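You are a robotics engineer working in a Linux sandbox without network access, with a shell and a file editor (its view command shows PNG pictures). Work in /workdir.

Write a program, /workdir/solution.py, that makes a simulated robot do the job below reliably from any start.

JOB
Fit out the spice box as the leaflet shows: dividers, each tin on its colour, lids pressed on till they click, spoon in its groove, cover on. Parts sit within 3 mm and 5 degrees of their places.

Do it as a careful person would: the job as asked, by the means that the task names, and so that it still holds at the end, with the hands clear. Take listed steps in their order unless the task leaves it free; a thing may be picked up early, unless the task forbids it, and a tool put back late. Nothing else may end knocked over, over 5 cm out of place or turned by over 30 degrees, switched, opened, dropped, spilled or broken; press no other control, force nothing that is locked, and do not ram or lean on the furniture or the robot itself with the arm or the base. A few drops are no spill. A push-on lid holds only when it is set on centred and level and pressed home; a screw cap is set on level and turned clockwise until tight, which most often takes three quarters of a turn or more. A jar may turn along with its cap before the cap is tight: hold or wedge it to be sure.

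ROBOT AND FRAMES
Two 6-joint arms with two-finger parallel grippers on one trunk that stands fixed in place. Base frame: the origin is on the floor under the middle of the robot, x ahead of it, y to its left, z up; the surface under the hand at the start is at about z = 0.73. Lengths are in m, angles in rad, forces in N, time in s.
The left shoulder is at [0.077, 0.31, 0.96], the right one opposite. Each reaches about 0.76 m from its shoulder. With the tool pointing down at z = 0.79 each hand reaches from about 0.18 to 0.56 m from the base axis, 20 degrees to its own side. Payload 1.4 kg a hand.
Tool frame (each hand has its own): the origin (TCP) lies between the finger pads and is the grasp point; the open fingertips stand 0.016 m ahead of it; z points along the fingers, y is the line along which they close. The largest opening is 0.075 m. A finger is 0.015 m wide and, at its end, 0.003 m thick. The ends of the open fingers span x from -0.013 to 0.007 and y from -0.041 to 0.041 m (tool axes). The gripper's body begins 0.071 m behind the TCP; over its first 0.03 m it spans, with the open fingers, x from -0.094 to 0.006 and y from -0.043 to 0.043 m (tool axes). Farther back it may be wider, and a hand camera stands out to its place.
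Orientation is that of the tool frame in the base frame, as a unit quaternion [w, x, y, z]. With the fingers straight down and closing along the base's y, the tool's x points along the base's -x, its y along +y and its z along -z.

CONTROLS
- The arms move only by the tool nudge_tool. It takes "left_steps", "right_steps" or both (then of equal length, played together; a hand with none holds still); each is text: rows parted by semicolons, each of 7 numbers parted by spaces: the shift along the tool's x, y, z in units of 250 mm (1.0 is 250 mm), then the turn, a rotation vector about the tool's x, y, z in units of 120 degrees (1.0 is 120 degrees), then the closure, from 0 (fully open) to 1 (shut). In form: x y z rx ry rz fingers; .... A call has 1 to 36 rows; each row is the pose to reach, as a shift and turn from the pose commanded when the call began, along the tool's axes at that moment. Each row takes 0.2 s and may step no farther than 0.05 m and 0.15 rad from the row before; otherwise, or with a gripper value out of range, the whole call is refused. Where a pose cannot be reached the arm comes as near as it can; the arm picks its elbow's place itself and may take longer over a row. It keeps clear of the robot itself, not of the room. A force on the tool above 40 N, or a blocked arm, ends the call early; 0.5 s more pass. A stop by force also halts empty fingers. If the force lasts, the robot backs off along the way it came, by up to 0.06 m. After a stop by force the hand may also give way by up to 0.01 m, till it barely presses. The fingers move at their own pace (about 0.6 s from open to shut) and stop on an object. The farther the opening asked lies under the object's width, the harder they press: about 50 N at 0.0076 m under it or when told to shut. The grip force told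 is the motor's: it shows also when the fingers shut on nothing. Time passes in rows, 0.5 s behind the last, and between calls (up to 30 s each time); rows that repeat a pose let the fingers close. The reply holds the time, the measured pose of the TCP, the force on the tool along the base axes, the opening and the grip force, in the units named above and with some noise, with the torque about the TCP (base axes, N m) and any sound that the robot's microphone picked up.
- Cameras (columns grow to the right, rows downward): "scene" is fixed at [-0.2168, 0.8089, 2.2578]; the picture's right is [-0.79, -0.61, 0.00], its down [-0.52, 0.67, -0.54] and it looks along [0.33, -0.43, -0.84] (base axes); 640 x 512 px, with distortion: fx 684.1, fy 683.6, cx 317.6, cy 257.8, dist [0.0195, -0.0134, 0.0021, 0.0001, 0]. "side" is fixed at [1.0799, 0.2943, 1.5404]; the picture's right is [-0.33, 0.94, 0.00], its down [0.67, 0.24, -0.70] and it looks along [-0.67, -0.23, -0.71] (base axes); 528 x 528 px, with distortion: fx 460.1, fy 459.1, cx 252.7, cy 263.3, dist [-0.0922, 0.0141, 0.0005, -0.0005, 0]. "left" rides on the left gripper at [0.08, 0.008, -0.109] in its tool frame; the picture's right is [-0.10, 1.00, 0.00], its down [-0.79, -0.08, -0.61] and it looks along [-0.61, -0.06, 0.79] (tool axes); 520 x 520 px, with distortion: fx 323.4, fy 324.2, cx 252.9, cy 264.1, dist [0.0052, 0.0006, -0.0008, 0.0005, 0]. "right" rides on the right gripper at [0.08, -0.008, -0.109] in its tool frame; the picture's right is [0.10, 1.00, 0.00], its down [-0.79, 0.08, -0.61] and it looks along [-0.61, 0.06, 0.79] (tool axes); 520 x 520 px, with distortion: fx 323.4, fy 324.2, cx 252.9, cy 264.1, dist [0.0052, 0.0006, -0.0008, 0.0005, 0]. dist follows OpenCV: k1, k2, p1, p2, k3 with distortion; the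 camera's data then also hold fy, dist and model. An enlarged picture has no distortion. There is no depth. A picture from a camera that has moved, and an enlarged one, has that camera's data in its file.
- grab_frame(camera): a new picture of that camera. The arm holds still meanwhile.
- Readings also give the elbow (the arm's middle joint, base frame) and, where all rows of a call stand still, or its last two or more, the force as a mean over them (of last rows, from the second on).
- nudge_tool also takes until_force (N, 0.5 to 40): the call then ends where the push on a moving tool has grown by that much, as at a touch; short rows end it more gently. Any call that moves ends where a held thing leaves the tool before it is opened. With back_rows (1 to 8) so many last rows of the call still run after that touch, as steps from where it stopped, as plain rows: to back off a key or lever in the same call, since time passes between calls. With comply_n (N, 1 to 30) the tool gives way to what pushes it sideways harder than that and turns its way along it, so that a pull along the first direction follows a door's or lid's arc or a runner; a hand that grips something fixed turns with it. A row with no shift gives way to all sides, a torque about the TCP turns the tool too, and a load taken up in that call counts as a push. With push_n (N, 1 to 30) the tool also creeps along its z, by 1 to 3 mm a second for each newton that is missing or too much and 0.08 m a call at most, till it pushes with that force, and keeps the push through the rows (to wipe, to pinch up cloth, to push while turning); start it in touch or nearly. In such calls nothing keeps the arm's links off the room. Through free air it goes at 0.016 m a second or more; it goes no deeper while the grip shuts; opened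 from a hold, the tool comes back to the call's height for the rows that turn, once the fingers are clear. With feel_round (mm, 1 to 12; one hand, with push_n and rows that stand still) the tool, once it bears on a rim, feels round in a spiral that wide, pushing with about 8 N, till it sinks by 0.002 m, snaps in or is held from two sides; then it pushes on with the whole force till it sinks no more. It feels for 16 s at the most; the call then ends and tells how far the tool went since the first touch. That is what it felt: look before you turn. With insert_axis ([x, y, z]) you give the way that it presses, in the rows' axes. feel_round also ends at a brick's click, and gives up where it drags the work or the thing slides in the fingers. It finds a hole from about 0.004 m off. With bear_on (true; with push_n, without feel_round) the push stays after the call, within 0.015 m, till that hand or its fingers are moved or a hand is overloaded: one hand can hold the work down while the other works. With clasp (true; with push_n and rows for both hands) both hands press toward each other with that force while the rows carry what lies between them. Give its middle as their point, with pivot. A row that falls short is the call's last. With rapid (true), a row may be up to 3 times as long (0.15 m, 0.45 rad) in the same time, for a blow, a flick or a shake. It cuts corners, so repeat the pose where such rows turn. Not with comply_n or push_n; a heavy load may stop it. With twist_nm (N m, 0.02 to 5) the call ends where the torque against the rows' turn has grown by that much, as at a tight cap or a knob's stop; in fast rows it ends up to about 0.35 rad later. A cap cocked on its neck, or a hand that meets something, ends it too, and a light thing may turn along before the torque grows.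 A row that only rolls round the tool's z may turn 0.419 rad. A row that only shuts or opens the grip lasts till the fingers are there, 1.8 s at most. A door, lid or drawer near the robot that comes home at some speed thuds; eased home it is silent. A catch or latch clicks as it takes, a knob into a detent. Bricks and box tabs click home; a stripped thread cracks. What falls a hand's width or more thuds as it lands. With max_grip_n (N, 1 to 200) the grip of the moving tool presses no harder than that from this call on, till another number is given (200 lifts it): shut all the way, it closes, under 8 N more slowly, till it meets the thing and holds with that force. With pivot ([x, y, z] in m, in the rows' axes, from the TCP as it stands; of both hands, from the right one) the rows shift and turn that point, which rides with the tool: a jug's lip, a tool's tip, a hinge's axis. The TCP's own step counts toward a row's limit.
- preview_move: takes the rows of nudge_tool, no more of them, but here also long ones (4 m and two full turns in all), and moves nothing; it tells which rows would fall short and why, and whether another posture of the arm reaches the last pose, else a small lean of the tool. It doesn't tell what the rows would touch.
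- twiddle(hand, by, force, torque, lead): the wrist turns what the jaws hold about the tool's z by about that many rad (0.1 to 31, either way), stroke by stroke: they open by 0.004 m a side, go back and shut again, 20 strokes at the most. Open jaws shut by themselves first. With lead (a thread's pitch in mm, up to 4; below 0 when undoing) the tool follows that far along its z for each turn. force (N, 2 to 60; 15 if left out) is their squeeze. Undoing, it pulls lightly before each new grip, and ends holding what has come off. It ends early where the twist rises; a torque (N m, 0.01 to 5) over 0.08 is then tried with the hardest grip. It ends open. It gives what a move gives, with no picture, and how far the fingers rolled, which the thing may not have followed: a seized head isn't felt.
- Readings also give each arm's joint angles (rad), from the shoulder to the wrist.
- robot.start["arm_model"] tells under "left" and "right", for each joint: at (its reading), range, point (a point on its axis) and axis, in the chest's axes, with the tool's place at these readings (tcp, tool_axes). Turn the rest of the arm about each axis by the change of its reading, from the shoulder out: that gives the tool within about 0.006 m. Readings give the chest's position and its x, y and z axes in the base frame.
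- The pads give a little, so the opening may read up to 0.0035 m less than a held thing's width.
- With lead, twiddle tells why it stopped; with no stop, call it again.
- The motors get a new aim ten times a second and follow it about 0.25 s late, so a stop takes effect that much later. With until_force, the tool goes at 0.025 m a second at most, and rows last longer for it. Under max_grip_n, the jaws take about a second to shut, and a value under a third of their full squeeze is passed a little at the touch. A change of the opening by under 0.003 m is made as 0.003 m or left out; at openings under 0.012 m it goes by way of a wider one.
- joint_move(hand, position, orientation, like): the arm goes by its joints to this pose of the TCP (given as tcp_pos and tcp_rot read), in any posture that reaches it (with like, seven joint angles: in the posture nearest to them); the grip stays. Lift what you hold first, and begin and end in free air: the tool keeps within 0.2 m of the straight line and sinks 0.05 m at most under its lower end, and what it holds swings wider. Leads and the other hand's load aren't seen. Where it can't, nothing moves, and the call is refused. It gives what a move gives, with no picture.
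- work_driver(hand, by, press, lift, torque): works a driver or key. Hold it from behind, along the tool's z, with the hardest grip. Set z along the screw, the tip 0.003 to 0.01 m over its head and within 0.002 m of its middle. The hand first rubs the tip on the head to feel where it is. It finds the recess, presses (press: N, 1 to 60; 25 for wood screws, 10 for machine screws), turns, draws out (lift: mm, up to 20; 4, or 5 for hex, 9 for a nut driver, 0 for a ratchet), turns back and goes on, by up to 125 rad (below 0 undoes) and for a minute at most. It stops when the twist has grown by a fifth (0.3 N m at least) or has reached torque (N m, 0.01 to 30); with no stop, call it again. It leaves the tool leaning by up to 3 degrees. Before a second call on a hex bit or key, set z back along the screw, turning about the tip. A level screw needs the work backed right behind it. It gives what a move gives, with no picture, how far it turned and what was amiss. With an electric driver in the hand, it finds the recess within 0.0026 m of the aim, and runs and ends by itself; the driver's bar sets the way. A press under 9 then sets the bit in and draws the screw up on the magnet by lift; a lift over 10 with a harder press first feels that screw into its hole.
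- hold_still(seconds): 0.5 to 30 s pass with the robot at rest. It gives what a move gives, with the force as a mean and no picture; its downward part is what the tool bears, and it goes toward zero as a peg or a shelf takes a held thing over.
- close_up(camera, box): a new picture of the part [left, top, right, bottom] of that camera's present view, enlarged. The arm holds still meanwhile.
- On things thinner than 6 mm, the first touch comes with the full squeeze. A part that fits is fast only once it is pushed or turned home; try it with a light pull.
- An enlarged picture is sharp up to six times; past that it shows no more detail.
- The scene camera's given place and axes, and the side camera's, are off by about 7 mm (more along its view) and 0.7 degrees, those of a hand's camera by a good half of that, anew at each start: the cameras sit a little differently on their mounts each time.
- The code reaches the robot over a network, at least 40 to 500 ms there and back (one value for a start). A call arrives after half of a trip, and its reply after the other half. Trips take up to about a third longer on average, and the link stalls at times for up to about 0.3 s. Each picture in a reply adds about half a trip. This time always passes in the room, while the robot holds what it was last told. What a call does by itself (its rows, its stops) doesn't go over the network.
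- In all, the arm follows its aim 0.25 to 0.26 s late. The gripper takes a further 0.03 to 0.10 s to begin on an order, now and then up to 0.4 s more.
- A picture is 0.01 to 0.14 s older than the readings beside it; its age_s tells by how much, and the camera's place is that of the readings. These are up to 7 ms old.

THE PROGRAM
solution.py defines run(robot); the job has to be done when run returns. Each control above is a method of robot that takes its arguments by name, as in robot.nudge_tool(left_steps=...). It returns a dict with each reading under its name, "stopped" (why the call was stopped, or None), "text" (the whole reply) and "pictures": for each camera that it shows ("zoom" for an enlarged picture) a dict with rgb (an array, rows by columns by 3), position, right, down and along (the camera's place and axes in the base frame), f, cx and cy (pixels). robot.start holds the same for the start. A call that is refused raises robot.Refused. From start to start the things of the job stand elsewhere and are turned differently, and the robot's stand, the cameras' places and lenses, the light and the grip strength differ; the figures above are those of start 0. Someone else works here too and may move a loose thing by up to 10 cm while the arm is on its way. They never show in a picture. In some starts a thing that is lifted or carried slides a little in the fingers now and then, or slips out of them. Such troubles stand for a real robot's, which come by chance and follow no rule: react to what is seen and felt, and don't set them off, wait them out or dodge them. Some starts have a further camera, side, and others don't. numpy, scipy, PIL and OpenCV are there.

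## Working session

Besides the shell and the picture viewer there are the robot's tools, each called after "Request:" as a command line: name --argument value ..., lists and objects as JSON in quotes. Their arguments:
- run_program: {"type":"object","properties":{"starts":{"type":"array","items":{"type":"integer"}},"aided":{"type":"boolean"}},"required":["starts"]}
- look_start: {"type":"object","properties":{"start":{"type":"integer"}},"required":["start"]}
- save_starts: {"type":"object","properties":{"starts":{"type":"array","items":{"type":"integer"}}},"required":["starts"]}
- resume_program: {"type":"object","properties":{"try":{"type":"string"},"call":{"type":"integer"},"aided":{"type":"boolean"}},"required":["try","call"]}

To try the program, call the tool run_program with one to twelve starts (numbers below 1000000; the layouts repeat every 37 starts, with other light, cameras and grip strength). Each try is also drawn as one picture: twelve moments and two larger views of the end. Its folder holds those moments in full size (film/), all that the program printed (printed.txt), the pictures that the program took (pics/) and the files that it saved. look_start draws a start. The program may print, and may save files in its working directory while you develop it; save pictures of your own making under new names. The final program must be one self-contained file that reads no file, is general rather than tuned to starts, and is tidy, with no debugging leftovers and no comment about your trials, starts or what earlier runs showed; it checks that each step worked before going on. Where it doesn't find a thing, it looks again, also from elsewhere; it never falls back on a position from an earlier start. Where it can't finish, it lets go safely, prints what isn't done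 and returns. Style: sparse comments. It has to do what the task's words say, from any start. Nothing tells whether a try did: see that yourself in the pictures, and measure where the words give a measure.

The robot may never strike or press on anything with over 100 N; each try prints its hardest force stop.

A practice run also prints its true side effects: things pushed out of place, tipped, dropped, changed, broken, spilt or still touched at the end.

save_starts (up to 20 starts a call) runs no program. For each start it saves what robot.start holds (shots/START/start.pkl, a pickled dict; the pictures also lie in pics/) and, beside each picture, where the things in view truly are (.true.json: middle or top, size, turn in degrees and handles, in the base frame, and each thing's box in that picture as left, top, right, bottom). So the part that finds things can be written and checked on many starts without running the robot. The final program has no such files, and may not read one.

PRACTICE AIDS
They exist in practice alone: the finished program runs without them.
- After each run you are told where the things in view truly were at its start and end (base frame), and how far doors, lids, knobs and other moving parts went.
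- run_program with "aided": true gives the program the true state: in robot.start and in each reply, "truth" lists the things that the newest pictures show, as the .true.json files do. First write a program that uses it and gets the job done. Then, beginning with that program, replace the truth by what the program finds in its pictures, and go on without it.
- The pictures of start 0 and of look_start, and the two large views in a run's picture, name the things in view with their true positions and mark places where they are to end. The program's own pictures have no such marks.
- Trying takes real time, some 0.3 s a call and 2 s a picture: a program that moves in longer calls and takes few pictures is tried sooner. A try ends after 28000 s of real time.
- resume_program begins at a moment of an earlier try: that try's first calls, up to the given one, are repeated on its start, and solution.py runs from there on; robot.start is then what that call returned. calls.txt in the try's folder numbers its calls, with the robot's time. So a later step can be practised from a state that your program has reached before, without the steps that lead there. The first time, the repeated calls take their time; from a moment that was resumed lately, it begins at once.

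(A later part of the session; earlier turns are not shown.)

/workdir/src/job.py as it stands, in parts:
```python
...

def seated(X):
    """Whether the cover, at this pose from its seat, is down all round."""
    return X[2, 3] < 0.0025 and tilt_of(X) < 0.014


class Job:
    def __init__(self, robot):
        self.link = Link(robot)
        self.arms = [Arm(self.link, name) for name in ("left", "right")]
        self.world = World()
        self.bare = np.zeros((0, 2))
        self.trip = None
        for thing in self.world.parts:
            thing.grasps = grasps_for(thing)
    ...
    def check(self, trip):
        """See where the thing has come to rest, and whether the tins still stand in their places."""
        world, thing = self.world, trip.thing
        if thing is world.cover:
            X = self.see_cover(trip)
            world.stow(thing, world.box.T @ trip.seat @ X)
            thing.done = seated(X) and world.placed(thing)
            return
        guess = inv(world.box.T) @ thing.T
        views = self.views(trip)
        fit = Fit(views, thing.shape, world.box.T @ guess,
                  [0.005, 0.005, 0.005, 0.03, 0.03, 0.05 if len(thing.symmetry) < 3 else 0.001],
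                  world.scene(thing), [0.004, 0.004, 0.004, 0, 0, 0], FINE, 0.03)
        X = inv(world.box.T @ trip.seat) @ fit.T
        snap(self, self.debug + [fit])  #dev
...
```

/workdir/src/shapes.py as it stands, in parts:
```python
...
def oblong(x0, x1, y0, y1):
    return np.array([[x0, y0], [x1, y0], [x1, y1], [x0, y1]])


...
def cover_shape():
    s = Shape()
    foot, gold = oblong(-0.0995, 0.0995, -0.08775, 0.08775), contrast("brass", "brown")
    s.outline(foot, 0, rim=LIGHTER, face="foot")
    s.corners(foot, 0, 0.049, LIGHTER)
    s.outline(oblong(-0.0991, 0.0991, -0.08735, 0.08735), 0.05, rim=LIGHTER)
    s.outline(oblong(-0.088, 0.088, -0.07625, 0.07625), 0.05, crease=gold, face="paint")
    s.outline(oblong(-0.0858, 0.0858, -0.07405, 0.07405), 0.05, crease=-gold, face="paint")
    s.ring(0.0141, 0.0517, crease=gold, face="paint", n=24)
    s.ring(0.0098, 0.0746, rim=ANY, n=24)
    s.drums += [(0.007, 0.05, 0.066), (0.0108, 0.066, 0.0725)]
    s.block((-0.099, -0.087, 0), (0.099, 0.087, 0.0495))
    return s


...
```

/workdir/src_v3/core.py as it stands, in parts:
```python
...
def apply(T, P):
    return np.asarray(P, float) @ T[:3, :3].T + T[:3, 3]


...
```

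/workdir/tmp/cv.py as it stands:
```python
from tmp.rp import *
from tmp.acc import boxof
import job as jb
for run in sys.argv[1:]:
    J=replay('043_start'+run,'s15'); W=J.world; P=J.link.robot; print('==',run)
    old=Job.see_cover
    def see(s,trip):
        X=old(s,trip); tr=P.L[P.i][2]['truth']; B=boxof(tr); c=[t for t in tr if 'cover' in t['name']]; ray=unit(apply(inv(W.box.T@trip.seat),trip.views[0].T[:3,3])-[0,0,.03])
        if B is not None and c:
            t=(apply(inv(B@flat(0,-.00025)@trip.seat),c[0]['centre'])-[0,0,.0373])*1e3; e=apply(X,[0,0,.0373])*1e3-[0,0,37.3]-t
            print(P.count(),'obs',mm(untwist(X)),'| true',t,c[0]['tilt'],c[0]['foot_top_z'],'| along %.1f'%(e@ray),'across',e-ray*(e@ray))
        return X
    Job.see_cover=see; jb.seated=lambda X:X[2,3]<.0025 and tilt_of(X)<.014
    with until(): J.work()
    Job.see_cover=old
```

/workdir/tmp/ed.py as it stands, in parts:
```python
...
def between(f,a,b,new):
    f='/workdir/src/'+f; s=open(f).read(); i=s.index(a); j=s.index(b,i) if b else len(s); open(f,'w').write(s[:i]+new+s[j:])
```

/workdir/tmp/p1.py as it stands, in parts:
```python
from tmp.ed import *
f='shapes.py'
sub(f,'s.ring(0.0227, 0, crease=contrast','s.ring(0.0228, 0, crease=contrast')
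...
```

```bash
cd /workdir && cat > tmp/p3.py <<'EOF'
from tmp.ed import *
f='shapes.py'
sub(f,'oblong(-0.0995, 0.0995, -0.08775, 0.08775), contrast','oblong(-0.0992, 0.0992, -0.0875, 0.0875), contrast')
sub(f,'oblong(-0.0991, 0.0991, -0.08735, 0.08735)','oblong(-0.0988, 0.0988, -0.0871, 0.0871)')
sub(f,'oblong(-0.088, 0.088, -0.07625, 0.07625)','oblong(-0.0877, 0.0877, -0.076, 0.076)')
sub(f,'oblong(-0.0858, 0.0858, -0.07405, 0.07405)','oblong(-0.0855, 0.0855, -0.0738, 0.0738)')
f='job.py'
between(f,'def seated(X):','class Job:','''def seated(X, gap=0.0055):
    """Whether the cover, at this pose from its seat, is down over the box's lip all round."""
    return apply(X, np.insert(oblong(-0.099, 0.099, -0.088, 0.088), 2, 0, 1))[:, 2].max() < gap


''')
sub(f,'thing.done = seated(X) and','thing.done = seated(X, 0.003) and')
EOF
./py tmp/p3.py; sed -i 's/jb.seated=lambda X:/jb.seated=lambda X,g=0:/' tmp/cv.py; ./py tmp/cv.py 9 5 11 | cut -c1-150; awk '/^cover/,0' runs/043_start9/notes.txt | cut -c1-170
```

```text
== 9
1047 obs -2.0 3.7 59.8 0.6 -0.1 -0.7 | true [-1.2  2.7 58.7] 1 [0.817, 0.895] | along 1.4 across [0.3 0.1 0.4]
1049 obs -0.1 -1.6 37.8 4.0 -3.7 -0.0 | true [-1.8 -4.3 36.7] 5 [0.784, 0.884] | along 1.1 across [ 0.1 -0.2  0.4]
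1051 obs 0.4 -7.8 28.8 3.3 -4.1 0.5 | true [ -1.5 -10.3  27.7] 5 [0.776, 0.875] | along 1.2 across [ 0.2 -0.1  0.4]
1053 obs -2.6 -3.7 8.3 2.8 -2.0 0.6 | true [-3.7 -5.4  7.7] 3 [0.76, 0.85] | along 0.3 across [ 0.1 -0.2  0.4]
1055 obs -0.4 -0.9 5.1 2.8 -0.0 0.9 | true [ 0.2 -3.2  4.7] 3 [0.76, 0.844] | along 0.8 across [0.1 0.2 0. ]
1057 obs 0.0 0.3 1.2 -0.2 0.2 0.5 | true [ 1.  -0.1  0.7] 0 [0.76, 0.836] | along 1.1 across [ 0.1  0.3 -0.1]
diverged at 1059 close_up nudge_tool
== 5
diverged at 825 close_up nudge_tool
== 11
1154 obs -4.7 0.5 58.1 -0.2 0.5 -0.7 | true [-4.   0.7 57.7] 1 [0.816, 0.895] | along 0.0 across [-0.3 -0.1  0.4]
1156 obs -1.5 6.4 38.6 -3.2 3.7 0.3 | true [ 2.   8.  38.7] 5 [0.787, 0.885] | along -1.1 across [-0.3 -0.1  0.3]
1158 obs 1.2 -1.1 24.4 -4.0 4.3 0.4 | true [ 4.2  1.7 24.7] 6 [0.77, 0.873] | along -0.3 across [-0.  -0.3 -0.4]
1160 obs 4.6 4.0 9.7 -2.5 3.4 0.4 | true [7.7 5.3 9.7] 4 [0.76, 0.855] | along -0.8 across [-0.4 -0.2  0.4]
1162 obs 2.9 0.2 7.5 -2.2 2.2 0.4 | true [5.2 1.6 7.7] 3 [0.76, 0.85] | along -0.7 across [-0.4 -0.4  0.1]
1164 obs -0.2 -0.3 1.0 0.9 -0.3 -0.2 | true [-0.1 -0.8  1.7] 1 [0.76, 0.838] | along -0.5 across [ 0.1 -0.4 -0.5]
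1166 obs 0.2 0.5 0.7 0.1 0.3 0.3 | true [1.  0.1 0.7] 1 [0.76, 0.837] | along -0.6 across [-0.2  0.   0.3]
1169 obs 0.4 0.5 -0.3 0.1 -0.3 0.2 | true [1.  0.1 0.7] 0 [0.76, 0.835] | along -1.2 across [ 0.  -0.3 -0.4]
cover left final cost 0.37 lean 0 bend 0.96 1.16 t 2184.9 call 1036
 seen 0.93/300 -0.5 0.9 -0.2 -0.1 -0.2 -0.0 z 0.2 c 1038
 seen 0.93/247 1.4 0.2 0.3 -0.1 -0.0 0.1 z 0.5 c 1040
 down 2.0 [-0.6, -1.0, 2.3]
 trim 2 0.6 0.8 1.1 0.1
 grip 0.0229 56.8
  obs -4.0 4.4 61.9 0.3 0.3 -1.0 | 0.79/286 -5.1 2.6 2.4 -0.2 0.4 -0.4 | F -0.4 c 1047
  box  0.51/799 0.0 -0.2 0.1 -0.1 0.1 0.1 0.43/306 -0.0 0.4 -0.3 -0.0 0.1 -0.0
  obs -2.3 -1.0 39.9 3.7 -3.4 -0.3 | 0.84/368 0.5 2.3 -2.4 0.3 -0.1 -0.1 | F -2.0 c 1049
  obs -1.8 -7.4 30.9 3.0 -3.7 0.2 | 0.82/407 -0.3 -2.9 2.9 -0.5 0.2 0.1 | F -3.1 c 1051
  obs -4.8 -3.4 10.3 2.5 -1.6 0.3 | 0.81/425 -2.1 -1.3 0.9 -0.8 2.1 0.1 | F 3.9 c 1053
  obs -2.6 -0.7 7.1 2.5 0.4 0.6 | 0.80/422 -4.1 -0.8 -0.5 0.1 2.9 0.2 | F -0.3 c 1055
  obs -2.2 0.6 3.1 -0.6 0.5 0.2 | 0.78/416 -0.9 0.9 0.7 0.6 -0.4 -0.1 | F 2.2 c 1057
  obs -2.2 0.5 2.5 -0.2 0.5 0.2 | 0.78/416 0.6 1.4 0.6 0.4 -0.4 -0.2 | F 6.2 c 1059
  obs 2.7 7.8 20.4 1.3 -0.6 -0.2 | 0.82/447 1.4 1.8 -2.6 0.4 -0.3 0.0 | F -6.0 c 1061
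  obs 3.7 -2.2 40.2 3.1 2.5 -0.0 | 0.76/375 -1.4 -0.5 0.9 -0.3 -0.2 -0.2 | F -1.2 c 1063
  obs 3.7 -0.4 22.2 3.8 2.9 -0.1 | 0.79/430 0.0 0.0 -0.5 0.1 0.1 -0.0 | F -2.6 c 1065
  obs 4.0 -2.7 11.6 3.4 2.9 0.1 | 0.80/431 -0.1 -0.2 0.2 -0.0 -0.1 0.0 | F 3.7 c 1067
  obs -0.8 -2.5 10.0 2.1 2.9 0.9 | 0.79/423 2.6 -2.4 -0.0 -0.4 0.2 0.5 | F -1.6 c 1069
  obs -3.4 1.4 4.3 -0.7 -0.1 -0.3 | 0.80/421 0.5 0.4 0.6 -0.2 0.0 -0.1 | F 0.6 c 1071
  obs -3.5 1.3 3.2 -0.1 0.3 -0.3 | 0.81/430 -2.5 0.9 0.3 0.1 0.7 -0.3 | F -1.1 c 1073
  obs -2.7 4.1 23.9 0.8 0.2 -0.3 | 0.82/445 0.2 1.0 -1.2 0.3 0.1 -0.0 | F -5.9 c 1075
  obs -4.9 -7.2 47.5 2.8 -3.0 0.0 | 0.85/335 0.8 -1.8 2.1 -0.4 0.1 0.1 | F -3.6 c 1077
  obs -3.0 -0.4 24.8 3.7 -3.6 0.1 | 0.81/425 -0.4 0.6 -0.6 0.1 -0.2 -0.0 | F -1.1 c 1079
  obs -7.0 -3.9 10.7 2.7 -1.8 0.0 | 0.81/425 -3.4 -0.3 1.1 -0.6 1.6 -0.1 | F 1.4 c 1081
  obs -5.9 -3.1 10.5 1.7 -1.1 0.1 | 0.81/431 -2.5 -1.2 -0.1 -0.3 0.5 -0.2 | F 3.4 c 1083
  obs -5.6 -2.9 10.6 -0.2 0.6 0.2 | 0.81/431 2.0 1.6 1.4 1.7 -2.3 -0.1 | F 15.9 c 1085
  obs -5.6 -2.9 10.6 -0.2 0.6 0.2 | 0.81/432 3.0 1.7 0.1 1.3 -2.0 0.3 | F 16.5 c 1087
  obs 5.5 7.0 19.5 1.5 -1.6 -0.1 | 0.81/439 1.4 1.7 -3.9 -0.1 0.4 -0.2 | F -5.3 c 1089
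  obs 5.7 -4.0 40.3 3.1 2.5 0.2 | 0.78/344 -0.2 -0.3 0.3 -0.2 -0.4 -0.0 | F -0.7 c 1091
  obs 4.5 -1.6 26.3 3.7 2.8 0.2 | 0.80/430 0.5 -0.9 0.4 -0.1 0.1 0.0 | F -2.6 c 1093
  obs 3.6 -3.7 11.1 2.9 2.9 0.3 | 0.78/417 1.3 -1.3 0.3 -0.7 0.0 0.2 | F 2.3 c 1095
  obs -0.9 -2.6 10.5 1.5 2.1 0.2 | 0.77/411 1.0 -1.8 0.7 -0.7 -0.1 0.2 | F 2.6 c 1097
  obs -3.8 1.5 2.7 -0.3 0.5 -0.3 | 0.81/429 -0.5 0.8 -0.2 0.5 1.2 -0.2 | F 3.4 c 1099
  obs -3.7 1.4 2.6 -0.2 0.5 -0.3 | 0.82/430 -1.6 0.3 0.7 -0.1 0.9 -0.3 | F 3.2 c 1101
  obs -4.1 4.6 22.6 0.4 0.2 -0.3 | 0.81/438 -0.8 1.0 -2.3 0.1 0.2 -0.1 | F -6.5 c 1103
TROUBLE the cover does not go on c 1103
  obs -1.5 1.7 66.1 -0.1 0.1 0.2 | 0.83/279 -2.7 0.5 2.5 -0.2 0.0 -0.2 | F -1.6 c 1108
  box  0.55/856 -0.5 0.2 -0.4 0.0 -0.0 -0.0 0.43/332 0.2 0.2 -0.1 0.0 0.1 -0.0
  obs -1.6 -6.7 41.2 3.2 -3.2 0.1 | 0.85/354 1.6 -1.5 0.1 -0.1 0.0 0.2 | F -1.6 c 1110
  obs -0.7 0.3 24.5 3.7 -3.9 0.1 | 0.82/428 0.7 0.1 -0.7 -0.0 -0.1 0.1 | F -2.2 c 1112
  obs -6.8 -4.9 10.7 2.4 -1.8 0.1 | 0.81/425 -2.2 -0.9 -0.0 -0.7 1.7 -0.2 | F 2.7 c 1114
  obs -4.3 0.5 9.0 2.2 -0.8 0.5 | 0.80/421 -3.9 -0.4 -0.1 -0.4 1.5 -0.0 | F -1.6 c 1116
  obs -2.2 1.6 3.6 -0.6 0.5 -0.2 | 0.78/415 -0.2 0.4 0.1 0.1 -0.5 -0.3 | F 1.3 c 1118
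  obs -2.3 1.7 3.0 -0.1 0.5 -0.2 | 0.78/413 0.6 0.5 0.5 0.1 0.1 -0.0 | F 3.9 c 1120
  obs 0.2 4.9 25.6 0.7 -0.0 -0.3 | 0.82/444 0.6 1.0 -1.5 0.2 -0.2 -0.0 | F -5.8 c 1122
  obs 3.3 -5.2 44.3 2.9 2.8 0.2 | 0.77/327 0.2 -0.9 1.0 -0.2 -0.2 -0.1 | F -0.8 c 1124
  obs 3.2 -0.8 25.5 3.5 3.1 0.1 | 0.80/428 0.7 -0.3 0.1 0.0 0.1 0.1 | F -2.5 c 1126
  obs 3.1 -1.8 11.5 3.0 2.9 0.3 | 0.77/407 1.1 -0.4 0.7 -0.5 -0.2 0.2 | F 2.8 c 1128
  obs -2.3 -1.8 9.8 1.8 2.8 0.9 | 0.77/409 0.5 -2.1 -0.3 -0.5 0.4 0.3 | F 2.6 c 1130
  obs -4.3 1.7 3.0 -0.3 0.5 -0.3 | 0.82/434 -0.5 0.8 -0.2 0.6 1.0 0.0 | F 0.8 c 1132
  obs -4.3 1.7 3.0 -0.1 0.5 -0.3 | 0.82/432 -1.4 1.1 0.6 0.2 0.6 -0.1 | F 1.4 c 1134
  obs -3.4 4.6 23.0 0.6 0.1 -0.2 | 0.82/436 0.3 1.1 -2.0 0.1 -0.1 -0.0 | F -5.1 c 1136
  obs -8.6 -5.9 44.9 2.9 -2.8 -0.0 | 0.87/350 -0.8 -1.5 2.0 -0.3 0.2 0.1 | F -3.5 c 1138
  obs -5.6 -2.2 22.6 3.3 -3.3 -0.0 | 0.81/424 -2.3 0.4 -0.3 -0.1 -0.1 -0.4 | F -4.8 c 1140
  obs -3.3 -0.7 11.2 3.4 -1.1 0.3 | 0.81/424 -1.8 0.3 0.4 -0.1 1.8 0.0 | F 1.0 c 1142
  obs -2.9 1.1 6.7 2.3 0.5 0.1 | 0.78/411 -3.4 -1.1 -0.9 -0.2 2.0 0.1 | F -2.0 c 1144
  obs -6.6 2.7 5.2 0.1 0.9 -0.5 | 0.66/352 -2.6 1.8 2.0 1.1 -1.7 -0.3 | F -1.9 c 1146
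  obs -2.3 1.3 2.9 -0.2 0.6 -0.3 | 0.78/419 5.9 0.3 -1.3 0.3 -2.1 -0.1 | F 6.4 c 1148
  obs 10.0 6.7 22.8 0.9 -1.8 -0.1 | 0.84/447 1.8 0.2 -0.8 0.2 -0.3 0.1 | F -6.3 c 1150
  obs 8.8 -2.9 42.5 3.0 2.6 0.2 | 0.77/326 0.9 0.1 -0.1 -0.2 -0.3 -0.0 | F -3.5 c 1152
  obs 5.3 -2.5 26.1 3.6 3.2 0.0 | 0.80/426 2.0 -0.8 -0.0 0.1 0.2 0.3 | F -3.6 c 1154
  obs 3.0 -0.7 11.0 2.6 2.9 0.1 | 0.77/409 0.2 -0.6 0.7 -1.0 -0.1 -0.0 | F 2.3 c 1156
  obs -3.8 1.0 9.2 2.1 2.1 -0.1 | 0.80/423 0.6 -2.0 -0.4 -0.5 -0.4 0.1 | F -1.0 c 1158
  obs -4.0 1.8 3.3 -0.4 0.5 -0.2 | 0.81/426 -0.4 0.5 0.1 0.4 0.9 -0.1 | F 0.6 c 1160
  obs -3.9 1.9 2.9 -0.2 0.5 -0.2 | 0.83/433 -0.8 1.1 0.8 0.2 0.5 -0.2 | F 5.2 c 1162
  obs -3.4 5.3 22.6 0.7 0.1 -0.3 | 0.83/440 -0.7 1.3 -2.3 0.1 -0.0 -0.1 | F -5.9 c 1164
TROUBLE the cover does not go on c 1164
  obs -3.2 -0.8 64.2 -0.3 0.4 0.1 | 0.82/287 -2.5 -0.0 2.2 -0.2 0.1 -0.2 | F -0.9 c 1169
  box  0.49/769 -0.3 -0.2 -0.2 -0.0 0.0 0.0 0.40/310 0.1 0.0 0.2 0.0 -0.0 -0.0
  obs -1.4 -5.2 41.4 3.5 -3.2 0.2 | 0.83/349 2.5 -1.5 -0.5 0.0 0.0 0.2 | F -1.8 c 1171
  obs -3.3 1.7 22.2 4.0 -3.6 -0.0 | 0.82/426 -0.0 0.1 -0.7 -0.0 -0.1 0.1 | F -4.7 c 1173
  obs -6.1 -4.1 14.6 3.3 -3.2 -0.1 | 0.82/423 -2.4 0.5 1.6 -0.1 0.3 -0.2 | F -0.9 c 1175
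  obs -3.4 -0.7 8.5 2.5 -0.2 0.6 | 0.80/420 -3.6 -0.1 -1.4 -0.0 2.1 0.0 | F -4.9 c 1177
  obs -2.2 0.5 3.3 -0.2 0.6 -0.3 | 0.78/413 0.2 0.0 -0.2 -0.0 -0.5 -0.1 | F -2.2 c 1179
  obs -2.2 -0.3 3.5 0.0 0.5 -0.3 | 0.78/415 1.3 -0.2 0.5 0.0 -0.4 0.1 | F -1.4 c 1181
  obs 2.0 3.7 27.5 1.0 -0.3 -0.2 | 0.82/438 0.6 1.3 -1.0 0.2 -0.1 -0.1 | F -6.3 c 1183
  obs 4.1 -7.9 46.3 2.8 3.0 0.2 | 0.78/326 1.3 -1.1 1.2 -0.2 -0.2 0.1 | F -3.7 c 1185
  obs 4.1 -1.6 22.1 3.6 3.2 0.2 | 0.80/427 1.4 -0.7 -0.8 -0.0 0.1 0.1 | F -3.6 c 1187
  obs 1.9 -1.3 12.7 3.6 2.9 0.1 | 0.77/410 -0.2 0.5 0.2 0.1 -0.3 -0.0 | F -1.3 c 1189
  obs -3.7 0.5 12.0 2.4 3.0 0.4 | 0.76/404 0.8 -1.5 0.3 -0.3 0.2 0.1 | F -3.8 c 1191
  obs -4.2 1.7 4.6 -0.8 0.1 -0.3 | 0.80/420 -0.5 0.0 0.0 0.2 0.7 -0.2 | F -3.5 c 1193
  obs -4.2 1.7 3.4 -0.0 0.5 -0.3 | 0.81/424 -1.8 1.5 0.2 0.3 0.9 -0.2 | F 1.8 c 1195
  obs -4.3 5.2 26.7 0.8 0.6 -0.3 | 0.81/429 0.1 0.7 -1.0 0.1 -0.1 -0.1 | F -5.2 c 1197
  obs -6.9 -4.0 46.1 3.2 -2.7 -0.1 | 0.83/338 -0.6 -0.5 1.2 -0.2 0.2 0.1 | F -1.8 c 1199
  obs -3.3 0.6 22.1 3.8 -3.4 0.0 | 0.82/426 -1.9 0.6 -0.7 0.1 0.0 -0.2 | F -2.9 c 1201
  obs -5.1 -7.0 14.1 2.9 -2.3 0.2 | 0.81/422 -1.0 -0.9 1.2 -0.3 0.8 0.0 | F -3.4 c 1203
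  obs -4.6 -5.4 9.6 3.0 -0.6 0.4 | 0.79/410 -0.7 -0.5 -0.2 -0.2 2.2 0.2 | F 3.1 c 1205
  obs -3.1 -2.9 7.2 2.5 0.6 0.3 | 0.77/404 -2.3 -0.5 -0.8 0.1 2.1 -0.1 | F 0.5 c 1207
  obs -2.2 0.4 3.8 -0.7 0.5 -0.3 | 0.77/407 -1.4 0.8 -0.0 -0.0 -0.8 -0.4 | F 1.0 c 1209
  obs -2.3 -0.3 3.6 -0.2 0.7 -0.3 | 0.75/395 -0.0 0.1 0.5 -0.0 -0.2 -0.1 | F -0.7 c 1211
  obs 1.4 2.4 25.1 0.8 0.1 -0.3 | 0.80/429 0.9 1.2 -1.3 0.3 -0.0 0.0 | F -6.1 c 1213
  obs 5.0 -8.3 46.3 2.6 3.2 0.3 | 0.78/326 0.4 -0.9 1.0 -0.2 -0.3 0.1 | F -2.8 c 1215
  obs 4.9 1.8 21.9 4.1 3.4 0.1 | 0.79/421 2.0 -0.4 -0.9 0.1 0.1 0.1 | F -3.7 c 1217
  obs 1.6 -5.0 11.0 3.2 3.4 -0.0 | 0.77/408 0.1 -0.5 0.4 -0.1 0.0 0.1 | F -0.5 c 1219
  obs -2.6 -0.3 7.6 2.3 0.9 -0.2 | 0.78/408 2.9 -0.6 -0.1 -0.3 -1.9 -0.2 | F -1.7 c 1221
  obs -4.3 1.7 3.2 -0.3 0.5 -0.3 | 0.80/417 -1.1 0.4 0.2 -0.0 1.1 -0.0 | F -1.5 c 1223
  obs -4.4 1.5 4.0 0.0 0.3 -0.3 | 0.77/405 -1.3 0.3 1.0 0.1 0.2 -0.1 | F 0.7 c 1225
  obs -3.3 2.9 25.7 0.4 0.1 -0.3 | 0.80/420 0.4 0.5 -1.5 0.1 -0.0 -0.0 | F -5.5 c 1227
TROUBLE the cover does not go on c 1227
cover left final cost 0.37 lean 10 bend 0.88 1.08 t 2696.1 call 1232
 seen 0.97/332 5.5 -1.6 0.2 -0.2 0.2 0.5 z 0.2 c 1234
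 seen 0.92/277 0.5 -0.1 0.2 -0.1 0.0 -0.0 z 0.4 c 1236
 down 0.3 [-0.3, 0.3, 2.5]
 trim 0 -1.0 -0.7 -0.3 0.1
 grip 0.0229 57.2
  obs 8.4 -3.3 64.5 -0.0 -0.4 -1.3 | 0.79/282 7.8 -1.9 4.1 0.0 -0.1 -0.7 | F -4.0 c 1241
  box  0.47/731 0.3 -0.1 0.1 0.1 -0.1 -0.0 0.43/304 -0.0 0.2 0.3 -0.0 0.0 -0.1
  obs 2.4 5.7 42.2 -3.1 2.8 0.1 | 0.83/347 -1.9 0.1 -0.0 0.1 -0.1 0.2 | F -3.7 c 1243
  obs 4.1 3.3 24.5 -3.3 3.1 -0.0 | 0.81/420 0.2 0.1 -0.7 -0.0 0.0 -0.1 | F -1.8 c 1245
  obs 4.0 0.5 10.5 -1.7 2.3 -0.2 | 0.79/408 1.2 2.0 0.5 2.1 -0.9 -0.1 | F -0.8 c 1247
  obs 2.0 -0.6 5.8 0.2 1.3 -0.2 | 0.79/408 3.5 3.4 -0.9 3.0 -1.0 -0.4 | F -0.3 c 1249
  obs 1.8 -1.6 3.2 0.1 -0.6 -0.2 | 0.77/406 -0.0 -0.9 0.6 -1.0 0.5 -0.3 | F -3.4 c 1251
  obs 1.7 -1.5 2.8 0.2 -0.4 -0.2 | 0.78/411 -0.8 -0.9 0.5 -0.5 0.5 -0.1 | F 1.7 c 1253
  obs -2.0 -5.9 24.8 -0.9 0.1 -0.2 | 0.83/434 -1.3 -0.7 -1.0 -0.1 -0.0 0.1 | F -5.4 c 1255
  obs -5.1 4.8 42.4 -2.8 -2.9 0.1 | 0.82/354 -0.3 0.2 -0.1 0.2 0.3 0.0 | F -1.8 c 1257
  obs -3.9 -0.2 24.2 -3.7 -3.4 0.0 | 0.80/430 -0.8 -0.1 -0.6 -0.2 -0.2 -0.0 | F -2.9 c 1259
  obs -2.8 5.0 10.4 -3.2 -3.4 -0.0 | 0.79/418 -1.1 0.6 0.4 -0.3 0.1 0.2 | F 2.2 c 1261
  obs 3.6 -1.6 11.0 -2.4 -2.7 -0.3 | 0.77/407 -0.6 0.6 0.3 0.1 0.0 -0.0 | F -1.9 c 1263
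  obs 3.8 -1.6 3.0 0.2 -0.4 -0.2 | 0.82/429 -0.0 -0.8 -0.3 -0.7 -0.5 0.2 | F 0.7 c 1265
  obs 3.8 -1.6 3.2 0.2 -0.2 -0.2 | 0.81/424 1.0 -0.3 0.8 -0.1 -0.1 -0.1 | F -0.7 c 1267
  obs 3.1 -4.7 26.5 -0.7 0.0 -0.2 | 0.82/429 -0.0 -1.3 -1.2 -0.3 0.1 -0.0 | F -5.5 c 1269
  obs 6.0 4.6 46.6 -2.8 2.8 -0.1 | 0.83/336 0.5 0.8 1.4 0.2 -0.2 -0.0 | F -4.9 c 1271
  obs 3.9 0.9 19.8 -3.6 3.3 -0.0 | 0.81/419 0.7 -1.5 -1.8 -0.2 0.1 -0.0 | F -2.3 c 1273
  obs 4.6 3.6 12.0 -2.5 2.7 -0.0 | 0.79/411 1.0 1.8 0.7 1.1 -0.3 -0.1 | F 0.1 c 1275
  obs 1.9 -1.0 11.0 -1.3 1.5 -0.2 | 0.79/410 2.4 2.4 0.3 1.7 -0.5 -0.2 | F -5.0 c 1277
  obs 1.8 -1.6 3.2 0.2 -0.7 -0.2 | 0.77/404 0.1 -0.8 -0.3 -0.7 0.5 -0.2 | F -0.8 c 1279
  obs 1.8 -1.5 3.3 0.2 -0.8 -0.2 | 0.77/406 -1.1 -0.9 -0.0 -0.3 0.3 -0.1 | F 1.8 c 1281
  obs -3.9 -3.0 25.1 -0.7 -0.0 0.1 | 0.82/431 -1.6 -1.0 -1.0 -0.3 0.2 0.1 | F -5.6 c 1283
  obs -4.7 6.2 47.0 -2.7 -2.9 0.1 | 0.79/328 0.2 0.9 0.6 0.3 0.2 -0.1 | F -1.2 c 1285
  obs -3.8 3.0 23.0 -3.3 -3.4 0.1 | 0.79/422 -0.9 0.2 -0.7 -0.1 -0.1 0.1 | F -2.4 c 1287
  obs -5.1 1.7 10.9 -2.1 -3.1 0.0 | 0.79/418 0.1 1.5 1.4 1.2 0.1 0.0 | F -4.3 c 1289
  obs 3.1 -1.2 7.8 0.2 -3.4 0.0 | 0.79/417 -1.7 3.8 -0.6 3.0 -0.3 0.1 | F -0.8 c 1291
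  obs 3.8 -1.5 3.1 0.1 -0.3 -0.2 | 0.82/425 0.2 0.0 0.9 -0.9 -0.3 0.1 | F -2.6 c 1293
  obs 3.7 -1.6 2.8 0.2 -0.4 -0.2 | 0.82/425 1.0 -1.4 -0.1 -0.7 -0.2 -0.1 | F 0.5 c 1295
  obs 3.0 -5.2 25.0 -0.8 -0.1 -0.3 | 0.81/425 -0.2 -0.7 -1.0 -0.1 0.1 0.0 | F -5.4 c 1297
TROUBLE the cover does not go on c 1297
  obs 3.1 4.5 61.2 0.7 -0.3 0.2 | 0.79/281 1.8 -0.5 1.5 0.2 -0.1 -0.2 | F -3.8 c 1302
  box  0.49/765 -0.2 -0.0 -0.1 -0.1 0.1 0.1 0.41/306 0.1 0.1 0.2 0.0 -0.0 0.0
  obs 1.7 5.7 38.6 -3.0 2.9 -0.1 | 0.81/346 -1.8 -0.4 -0.8 -0.0 -0.0 0.1 | F -4.8 c 1304
  obs 3.6 1.5 24.6 -3.7 3.1 -0.2 | 0.81/419 0.0 0.2 -1.1 -0.1 -0.1 -0.0 | F -3.2 c 1306
  obs 4.4 3.5 12.4 -2.4 2.8 -0.1 | 0.81/416 0.4 1.2 1.0 1.2 -0.4 -0.0 | F 1.1 c 1308
  obs 2.0 -0.2 8.1 0.4 1.9 -0.2 | 0.79/407 3.5 4.5 0.4 3.4 -0.8 -0.4 | F -5.5 c 1310
  obs 1.9 -1.6 3.1 0.2 -0.6 -0.2 | 0.79/411 0.8 -1.4 -0.5 -0.9 0.3 -0.2 | F -2.1 c 1312
  obs 2.1 0.2 4.0 0.4 -0.7 -0.1 | 0.77/399 -0.5 -0.1 0.6 0.1 0.2 0.1 | F -2.8 c 1314
  obs -0.7 0.5 30.7 0.4 -0.2 -0.2 | 0.82/425 -1.7 -1.1 -0.2 -0.3 0.2 0.1 | F -5.1 c 1316
  obs 1.0 22.7 35.3 0.8 -3.9 -0.1 | 0.78/385 0.4 0.1 -2.2 0.4 -0.0 -0.1 | F -6.6 c 1318
  obs -6.6 -0.2 28.8 -3.7 -3.1 -0.1 | 0.80/430 -1.5 -1.5 -1.0 -0.5 0.3 0.1 | F -3.5 c 1320
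  obs -5.3 4.7 10.8 -2.7 -3.3 -0.1 | 0.80/422 -0.3 2.7 1.4 0.5 -0.2 0.1 | F -4.6 c 1322
  obs 2.8 -0.8 10.1 -0.9 -3.0 -0.3 | 0.78/408 -0.5 3.3 1.1 1.9 0.0 0.1 | F -3.1 c 1324
  obs 3.8 -1.5 6.5 1.2 0.0 -0.2 | 0.79/406 -0.2 0.2 0.7 0.3 -0.1 0.1 | F -2.8 c 1326
  obs 3.7 -1.6 2.9 0.2 -0.5 -0.2 | 0.84/433 0.7 -0.9 -0.3 -0.5 -0.3 -0.0 | F 1.3 c 1328
  obs 3.6 -1.6 33.1 0.4 -0.5 -0.2 | 0.81/422 0.7 -1.2 0.4 -0.1 0.0 -0.1 | F -3.6 c 1330
SHORT t: 2947.9
  obs 5.3 9.6 35.6 1.3 0.2 -0.4 | 0.80/389 -0.5 0.3 -0.2 0.2 -0.1 0.2 | F -5.1 c 1332
SHORT t: 2951.1
  obs 3.2 -1.3 27.8 -0.9 1.1 -0.5 | 0.81/419 -0.4 -0.2 -1.3 -0.1 0.1 -0.1 | F -3.9 c 1334
SHORT t: 2954.5
  obs 2.6 -1.7 24.6 -1.0 1.8 -0.4 | 0.82/420 0.9 2.3 1.6 0.4 -0.2 0.1 | F -5.8 c 1336
SHORT t: 2958.1
  obs 2.3 -2.1 11.4 1.4 2.0 0.1 | 0.80/409 1.2 1.4 -1.3 3.3 -0.5 -0.2 | F -2.8 c 1338
SHORT t: 2960.8
  obs 3.9 0.9 12.6 0.3 2.1 -0.4 | 0.82/422 -0.2 -2.1 0.8 -1.9 0.3 -0.4 | F -1.9 c 1340
SHORT t: 2964.3
  obs 1.9 -1.5 8.2 1.8 1.2 -0.0 | 0.79/404 2.7 3.1 -0.1 2.5 -0.8 -0.0 | F 0.0 c 1342
  obs 8.9 -21.3 10.4 -1.7 -0.9 1.0 | 0.42/198 10.3 -2.3 -0.1 0.1 -0.3 -0.3 | F -2.4 c 1344
TROUBLE the cover is not where it was c 1344
SHORT t: 2974.8
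  obs -0.1 -29.9 58.5 1.8 -0.9 -0.1 | 0.42/135 5.6 0.3 -0.1 0.7 -0.4 -0.4 | F -4.7 c 1350
TROUBLE the cover is not where it was c 1350
SHORT t: 2998.2
SHORT t: 3001.4
cover left final cost 0.40 lean 0 bend 0.85 1.16 t 3002.6 call 1356
 seen 0.42/128 -2.0 -1.3 0.6 0.0 0.1 0.1 z 0.6 c 1358
 seen 0.39/107 -2.8 -0.3 -0.6 0.0 -0.0 0.3 z 0.0 c 1360
TROUBLE the cover is not where it was c 1360
 find cover 0 2 0.81 c 1366
cover left final cost 0.40 lean 10 bend 0.85 1.08 t 3032.2 call 1366
 seen 0.96/344 -1.4 -0.3 -0.1 0.2 -0.2 -0.2 z 0.3 c 1368
 seen 0.90/276 2.0 0.6 -0.1 0.0 0.0 0.2 z 0.2 c 1370
 down 0.6 [-0.8, 0.4, 1.9]
 trim 1 -1.2 0.2 0.3 -0.0
 grip 0.0229 57.2
  obs 11.7 -1.8 65.2 -0.1 -1.0 -1.3 | 0.79/287 9.1 -1.9 3.7 0.3 -0.7 -1.0 | F -2.7 c 1377
  box  0.43/671 -10.9 -1.2 -3.1 -0.4 0.5 1.1 0.43/299 -0.5 0.5 -0.2 -0.0 -0.0 -0.1
  obs 2.9 5.3 41.2 -3.1 3.0 0.0 | 0.81/348 -2.1 0.6 0.2 -0.0 -0.1 0.1 | F -4.1 c 1379
  obs 3.8 0.5 22.4 -3.6 3.4 -0.1 | 0.79/413 -0.1 -0.1 -1.0 -0.1 0.1 0.0 | F -4.3 c 1381
  obs 4.8 3.5 12.8 -2.4 2.9 -0.1 | 0.80/413 1.2 0.7 0.7 1.1 -0.3 -0.1 | F 1.8 c 1383
  obs 4.2 1.5 10.1 -2.4 1.3 0.5 | 0.78/409 2.9 0.8 -0.4 -0.1 -0.5 -0.0 | F -2.0 c 1385
  obs 2.0 -1.6 3.0 0.2 -0.6 -0.4 | 0.77/404 0.0 -1.7 -0.5 -0.8 0.5 -0.7 | F -3.2 c 1387
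  obs 2.1 -1.4 3.6 0.0 -0.8 -0.4 | 0.77/406 -0.3 -0.1 0.3 -0.0 0.3 0.0 | F -2.8 c 1389
  obs -2.8 -4.0 26.0 -0.8 0.1 -0.2 | 0.81/430 -2.6 -0.9 -1.0 -0.3 0.3 0.1 | F -5.3 c 1391
  obs -4.5 6.7 45.6 -2.8 -3.0 -0.0 | 0.80/344 0.2 1.3 1.1 0.4 0.0 -0.0 | F -4.0 c 1393
  obs -4.3 0.8 25.5 -3.6 -3.2 0.1 | 0.80/426 -1.6 -0.0 -0.6 -0.1 -0.0 0.2 | F -4.0 c 1395
  obs -3.0 1.8 12.2 -3.3 -3.1 -0.1 | 0.79/420 0.6 0.7 0.8 0.1 -0.1 -0.2 | F 2.1 c 1397
  obs 1.4 -0.8 7.1 0.4 -2.8 -0.1 | 0.78/413 -1.1 4.0 -0.8 3.6 -0.3 0.4 | F 1.7 c 1399
  obs 4.3 -1.2 3.8 0.2 -0.1 -0.4 | 0.82/425 0.2 -0.2 0.8 -0.8 -0.3 0.0 | F 5.0 c 1401
  obs 4.4 -1.1 2.7 0.2 -0.6 -0.4 | 0.80/416 1.2 -0.6 0.2 -0.2 -0.4 -0.1 | F 3.2 c 1403
  obs 3.9 -4.2 23.5 -0.5 -0.3 -0.3 | 0.80/420 -0.0 -0.3 -0.7 -0.1 0.0 0.0 | F -5.1 c 1405
  obs 6.9 2.1 41.6 -3.2 3.0 -0.2 | 0.80/345 0.4 -0.3 0.3 0.1 -0.0 -0.1 | F -2.0 c 1407
  obs 7.5 5.1 27.5 -2.9 3.0 -0.0 | 0.79/408 2.4 -0.1 0.4 0.2 -0.1 -0.2 | F -3.2 c 1409
  obs 7.5 -4.0 12.2 -1.5 2.6 -0.0 | 0.53/272 5.7 -1.4 4.6 2.8 -0.1 -0.0 | F 0.0 c 1411
  obs 6.8 -2.7 7.2 -1.1 0.0 -0.3 | 0.56/289 1.3 4.8 -0.2 4.0 -2.1 -0.4 | F 2.0 c 1413
  obs 6.6 -2.6 7.0 -1.1 -0.0 -0.3 | 0.56/286 -1.0 3.2 -0.0 3.6 -1.2 -0.1 | F 1.9 c 1415
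SHORT t: 3157.3
TROUBLE stopped in row 10 (left hand): the force on the tool passed its limit at 40 N (the readings are from after the stop); the commanded pose is now the measured one c
SHORT t: 3159.3
 0.18/275 11.4 7.7 1.1 -0.3 -0.2 0.2
TROUBLE the box is not where it was c 1420
 find box 0 2 0.22 c 1425
  obs -7.8 -38.0 56.8 0.4 0.5 0.4 | 0.28/93 2.1 0.6 -4.1 -0.6 0.9 -0.0 | F -3.4 c 1429
TROUBLE the cover is not where it was c 1429
SHORT t: 3198.7
SHORT t: 3202.5
cover left final cost 0.61 lean 0 bend 0.79 0.95 t 3203.7 call 1435
 seen 0.91/345 -13.0 2.6 0.4 -0.1 -0.1 0.5 z 0.4 c 1437
 seen 0.89/241 -0.6 -0.5 -0.6 -0.0 0.0 -0.1 z -0.3 c 1439
 down 1.9 [-1.4, -0.6, 2.4]
 trim 4 -0.8 0.3 -0.9 -0.1
 grip 0.0229 57.2
  obs 0.7 11.8 57.3 0.3 -0.6 -0.3 | 0.82/306 1.3 3.4 -0.8 -0.3 -0.1 0.0 | F -2.0 c 1448
  box  0.39/582 1.5 0.4 0.2 -0.1 -0.1 -0.0 0.40/257 -0.1 0.1 0.0 -0.0 0.0 -0.0
  obs -0.9 -5.9 41.0 2.9 -3.5 0.0 | 0.85/374 1.5 -1.5 0.1 -0.2 0.2 0.2 | F -3.8 c 1450
  obs -1.9 0.2 19.6 3.9 -4.0 -0.0 | 0.78/410 -0.2 0.1 -2.1 0.2 0.1 0.1 | F -2.2 c 1452
  obs -3.5 -2.1 12.9 3.5 -3.4 0.2 | 0.77/406 -0.2 -0.4 0.9 -0.1 0.5 0.0 | F -1.4 c 1454
  obs -1.8 -0.1 13.3 2.2 -2.8 -0.3 | 0.79/420 -3.6 -0.3 0.7 -0.4 0.7 -0.2 | F -3.8 c 1456
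  obs 0.7 -0.2 2.7 -0.7 0.1 -0.4 | 0.78/419 -0.5 -0.0 -0.6 0.1 0.1 -0.1 | F -4.6 c 1458
  obs 0.5 -0.4 2.3 -0.2 0.0 -0.2 | 0.76/411 1.4 0.4 -3.0 0.0 0.0 0.2 | F -3.5 c 1460
  obs 0.3 -0.5 1.0 -0.3 0.2 -0.2 | 0.78/460 -0.2 -0.1 -1.3 -0.1 0.2 -0.0 | F -2.8 c 1463
```

```bash
cd /workdir && cat tmp/sv.py | head -30; for s in 13 23 34 11 5; do echo "== $s"; grep -E "survey|cost|TROUBLE|SHORT|find|draw" runs/043_start$s/notes.txt | cut -c1-130 | awk '/inside/{n++; next} {print} END{print n" inside"}' | grep -vE "final cost 0\.|final cost 1\.[0-4]" | head -40; done
```

```text
"""survey views of a recorded run"""
from tmp.rp import *
from tmp.plan37 import truth, NAMES
RUNS=[os.path.basename(os.path.dirname(f)) for f in sorted(glob.glob("/workdir/runs/0[3-9]*/log.pkl")) if int(os.path.basename(os.path.dirname(f))[:3])>=36 and pickle.load(open(f,"rb"))[0][2]["t"]==0]
def survey(run):
    d=f'/workdir/runs/{run}'; P=Player(d)
    for i,l in enumerate(P.L):
        if 'left_tcp_pos' in l[2] and os.path.exists(f'/workdir/ck/{key(l[2])}.pkl'):
            J,n,nm=pickle.load(open(f'/workdir/ck/{key(l[2])}.pkl','rb'))
            if nm=='S': break
    else: return None,None
    views=[]; last=P.L[0][2]
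    for k,l in enumerate(P.L[:n+1]):
        if 'left_tcp_pos' in l[2]: last=l[2]
        if l[0]=='grab_frame':
            a=J.arms[l[1]['camera']=='right']; v=View(loadpic(P.pic[k])); v.arm,v.opening=a,last[a.name+'_opening']; a.place(v); views.append(v)
    for a in J.arms: a.lens=a.lens or 1
    return J,views
def true_of(s):
    out={}; ds=[]
    for t in truth(s):
        n,c,y=t['name'],t['centre'],np.radians(t['yaw'])
        if n=='spice box': out['box']=flat(*c[:2],TABLE+FLOOR,y)@flat(0,.01825)
        elif n=='long divider': L=flat(*c[:2],TABLE,y)
        elif n=='short divider': ds.append(c)
        elif 'spoon' in n: out['spoon']=flat(*c[:2],c[2]-.003,y); out['tilt']=t['tilt']
        elif 'cover' in n: out['cover']=flat(*c[:2],TABLE,y)
    if apply(inv(L),ds[0])[1]>0: L=L@flat(0,0,0,np.pi)
    out['rack']=L@flat(0,-.034); return out
if __name__=='__main__':
== 13
survey ['rac61', 'red54', 'yel55', 'gre66', 'blu56', 'bla44', 'pur57', 'lid90', 'lid89', 'lid88', 'lid84', 'lid78', 'lid63', 'spo7
TROUBLE the short divider does not go into its slots c 127
TROUBLE the short divider does not go into its slots c 176
green tin right relay cost 1.96 lean 40 bend 0.63 1.83 t 514.0 call 288
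purple tin right relay cost 0.02 lean 5 bend 1.15 1.30 t 745.8 call 410
lid of the yellow tin right relay cost 0.04 lean 5 bend 1.62 1.16 t 843.9 call 458
lid of the blue tin right relay cost 0.52 lean 25 bend 0.70 1.69 t 1315.0 call 720
lid of the purple tin right relay cost 1.37 lean 35 bend 0.62 1.90 t 1520.6 call 842
TROUBLE the lid of the green tin is out of reach c 895
TROUBLE the lid of the green tin is out of reach c 895
TROUBLE the lid of the green tin is out of reach c 895
TROUBLE the lid of the green tin is out of reach c 895
TROUBLE the lid of the green tin is out of reach c 895
TROUBLE the lid of the green tin is out of reach c 895
TROUBLE the lid of the green tin is out of reach c 895
TROUBLE the lid of the green tin is out of reach c 895
TROUBLE the lid of the green tin is out of reach c 895
TROUBLE the lid of the green tin is out of reach c 895
TROUBLE the lid of the green tin is out of reach c 895
TROUBLE the lid of the green tin is out of reach c 895
TROUBLE the lid of the green tin is out of reach c 895
TROUBLE the lid of the green tin is out of reach c 895
6 inside
== 23
survey ['rac56', 'red52', 'yel59', 'gre49', 'blu57', 'bla56', 'pur55', 'lid86', 'lid82', 'lid81', 'lid80', 'lid71', 'lid65', 'spo8
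red tin right relay cost 0.59 lean 30 bend 2.28 1.03 t 237.9 call 133
black tin right relay cost 0.04 lean 5 bend 1.07 1.18 t 625.5 call 393
TROUBLE the lid of the red tin is out of reach c 569
lid of the blue tin right relay cost 3.58 lean 50 bend 0.70 1.58 t 924.1 call 569
TROUBLE the lid of the blue tin is not where it was c 584
 find lid of the blue tin 0 2 0.39 c 589
TROUBLE the lid of the blue tin is not where it was c 591
 find lid of the blue tin 0 2 0.41 c 596
TROUBLE the lid of the blue tin is not where it was c 598
 find lid of the blue tin 0 2 0.36 c 603
TROUBLE the fingers do not get to the lid of the blue tin c 613
TROUBLE the lid of the blue tin is not where it was c 616
 find lid of the blue tin 0 2 0.39 c 621
TROUBLE the lid of the blue tin is not where it was c 623
 find lid of the blue tin 0 2 0.36 c 628
TROUBLE the lid of the blue tin is not where it was c 630
 find lid of the blue tin 0 2 0.39 c 635
lid of the black tin right relay cost 1.87 lean 40 bend 0.65 1.99 t 1160.2 call 686
spoon right relay cost 0.17 lean 0 bend 1.41 1.54 t 1272.7 call 748
spoon right rake cost 7.40 lean 46 bend 1.39 0.00 t 1316.1 call 767
 draw lid of the purple tin right cost -0.09 r 0.730 [-84.4 -77.9   0. ]
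 find lid of the purple tin 0 2 0.83 c 807
lid of the purple tin right relay cost 3.57 lean 50 bend 0.71 2.19 t 1395.8 call 807
spoon right rake cost 4.86 lean 40 bend 2.27 0.00 t 1499.8 call 865
 draw lid of the red tin right cost 0.10 r 0.688 [  19.3 -113.2    0. ]
 find lid of the red tin 0 2 0.79 c 905
lid of the red tin right relay cost 2.77 lean 45 bend 0.63 2.11 t 1580.3 call 905
spoon right relay cost 0.13 lean 0 bend 1.22 1.54 t 1748.8 call 1018
spoon left final cost 2.81 lean 30 bend 1.02 0.70 t 1788.4 call 1034
TROUBLE the cover does not go on c 1211
7 inside
== 34
survey ['rac64', 'red44', 'yel58', 'gre57', 'blu58', 'bla49', 'pur60', 'lid93', 'lid91', 'lid88', 'lid84', 'lid83', 'lid78', 'spo8
short divider left final cost 1.69 lean 20 bend 1.94 0.92 t 139.6 call 68
green tin right relay cost 0.02 lean 5 bend 1.41 1.30 t 405.4 call 209
purple tin right relay cost 0.66 lean 30 bend 0.87 1.38 t 617.9 call 316
SHORT t: 825.1
TROUBLE the box is not where it was c 414
SHORT t: 829.0
 find box 0 2 0.52 c 421
lid of the red tin right final cost 1.57 lean 30 bend 1.19 0.90 t 1007.0 call 512
lid of the purple tin right relay cost 0.27 lean 20 bend 0.84 1.92 t 1192.2 call 613
lid of the yellow tin right relay cost 1.97 lean 40 bend 0.63 1.65 t 1402.0 call 724
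lid of the green tin right relay cost 2.74 lean 45 bend 0.64 1.75 t 1524.6 call 783
TROUBLE a finger stands on something beside the spoon c 851
TROUBLE a finger stands on something beside the spoon c 860
TROUBLE a finger stands on something beside the spoon c 869
6 inside
== 11
survey ['rac61', 'red59', 'yel61', 'gre59', 'blu53', 'bla55', 'pur57', 'lid86', 'lid86', 'lid86', 'lid75', 'lid65', 'lid55', 'spo8
 draw box left cost -1.67 r 0.560 [-45.4  20.9  -0. ]
 find box 0 2 0.66 c 60
long divider left final cost 1.68 lean 20 bend 1.70 0.83 t 131.0 call 60
short divider left final cost 2.58 lean 20 bend 1.84 0.93 t 193.8 call 87
short divider left final cost 1.78 lean 20 bend 2.01 0.87 t 255.5 call 116
red tin right relay cost 0.04 lean 5 bend 1.25 1.15 t 341.5 call 154
red tin left final cost 1.77 lean 30 bend 1.85 0.79 t 375.5 call 165
green tin right relay cost 0.06 lean 10 bend 1.71 1.25 t 609.7 call 289
purple tin right relay cost 0.02 lean 5 bend 1.32 1.35 t 925.6 call 442
lid of the black tin right relay cost 0.23 lean 20 bend 0.94 1.57 t 1140.6 call 547
lid of the blue tin right final cost 1.52 lean 30 bend 1.52 0.93 t 1185.3 call 561
lid of the purple tin right relay cost 0.29 lean 20 bend 0.80 1.78 t 1270.3 call 601
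lid of the green tin right relay cost 2.33 lean 40 bend 0.56 1.57 t 1490.5 call 703
spoon left relay cost 0.52 lean 25 bend 1.49 1.06 t 1614.0 call 755
spoon right rake cost 4.77 lean 40 bend 2.16 0.00 t 1657.8 call 770
SHORT t: 1687.7
TROUBLE stopped in row 2 (right hand): the force on the tool passed its limit at 44 N (the readings are from after the stop); the 
spoon right relay cost 0.59 lean 5 bend 1.25 1.31 t 1694.0 call 783
spoon right rake cost 4.76 lean 40 bend 2.18 0.00 t 1735.9 call 799
 draw lid of the yellow tin right cost 0.28 r 0.719 [-71.8 -89.7   0. ]
 find lid of the yellow tin 0 2 0.86 c 837
spoon right rake cost 1.38 lean 40 bend 2.16 0.00 t 1821.9 call 837
 draw lid of the yellow tin right cost -3.49 r 0.647 [-105.2  -46.1    0. ]
 find lid of the yellow tin 0 1 0.90 c 876
lid of the yellow tin right relay cost 0.37 lean 25 bend 0.85 1.57 t 1912.7 call 876
spoon right rake cost 7.77 lean 46 bend 2.23 0.00 t 2059.6 call 944
 draw lid of the red tin right cost 0.72 r 0.737 [-59.6 -98.2   0. ]
 find lid of the red tin 0 2 0.80 c 983
lid of the red tin right relay cost 3.65 lean 50 bend 0.68 2.06 t 2151.4 call 983
lid of the red tin left final cost 1.93 lean 30 bend 1.74 0.77 t 2183.4 call 993
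spoon right relay cost 0.04 lean 5 bend 1.30 1.32 t 2358.4 call 1087
6 inside
== 5
survey ['rac52', 'red51', 'yel45', 'gre42', 'blu66', 'bla53', 'pur59', 'lid93', 'lid93', 'lid92', 'lid88', 'lid86', 'lid82', 'spo8
red tin right relay cost 0.00 lean 0 bend 1.55 1.60 t 285.2 call 138
TROUBLE the red tin is not where it was c 141
 find red tin 0 2 0.53 c 146
green tin right relay cost 0.02 lean 5 bend 2.10 1.24 t 407.7 call 197
black tin right relay cost 0.04 lean 5 bend 2.15 1.22 t 593.4 call 288
purple tin right relay cost 0.03 lean 5 bend 1.72 1.22 t 678.8 call 326
lid of the blue tin right relay cost 0.04 lean 5 bend 1.01 1.23 t 962.1 call 461
lid of the yellow tin left final cost 1.53 lean 30 bend 0.72 1.43 t 1098.8 call 526
TROUBLE the fingers do not get to the lid of the yellow tin c 537
lid of the yellow tin right relay cost 0.46 lean 25 bend 0.83 1.74 t 1129.8 call 538
lid of the red tin right relay cost 0.17 lean 15 bend 0.86 1.50 t 1355.0 call 655
lid of the black tin right relay cost 1.06 lean 35 bend 0.75 1.95 t 1470.6 call 708
TROUBLE the spoon is not where it was c 779
 find spoon 0 2 0.91 c 784
SHORT t: 1722.4
TROUBLE the left hand has lost its hold c 826
 find cover 0 2 0.85 c 833
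3 inside
```

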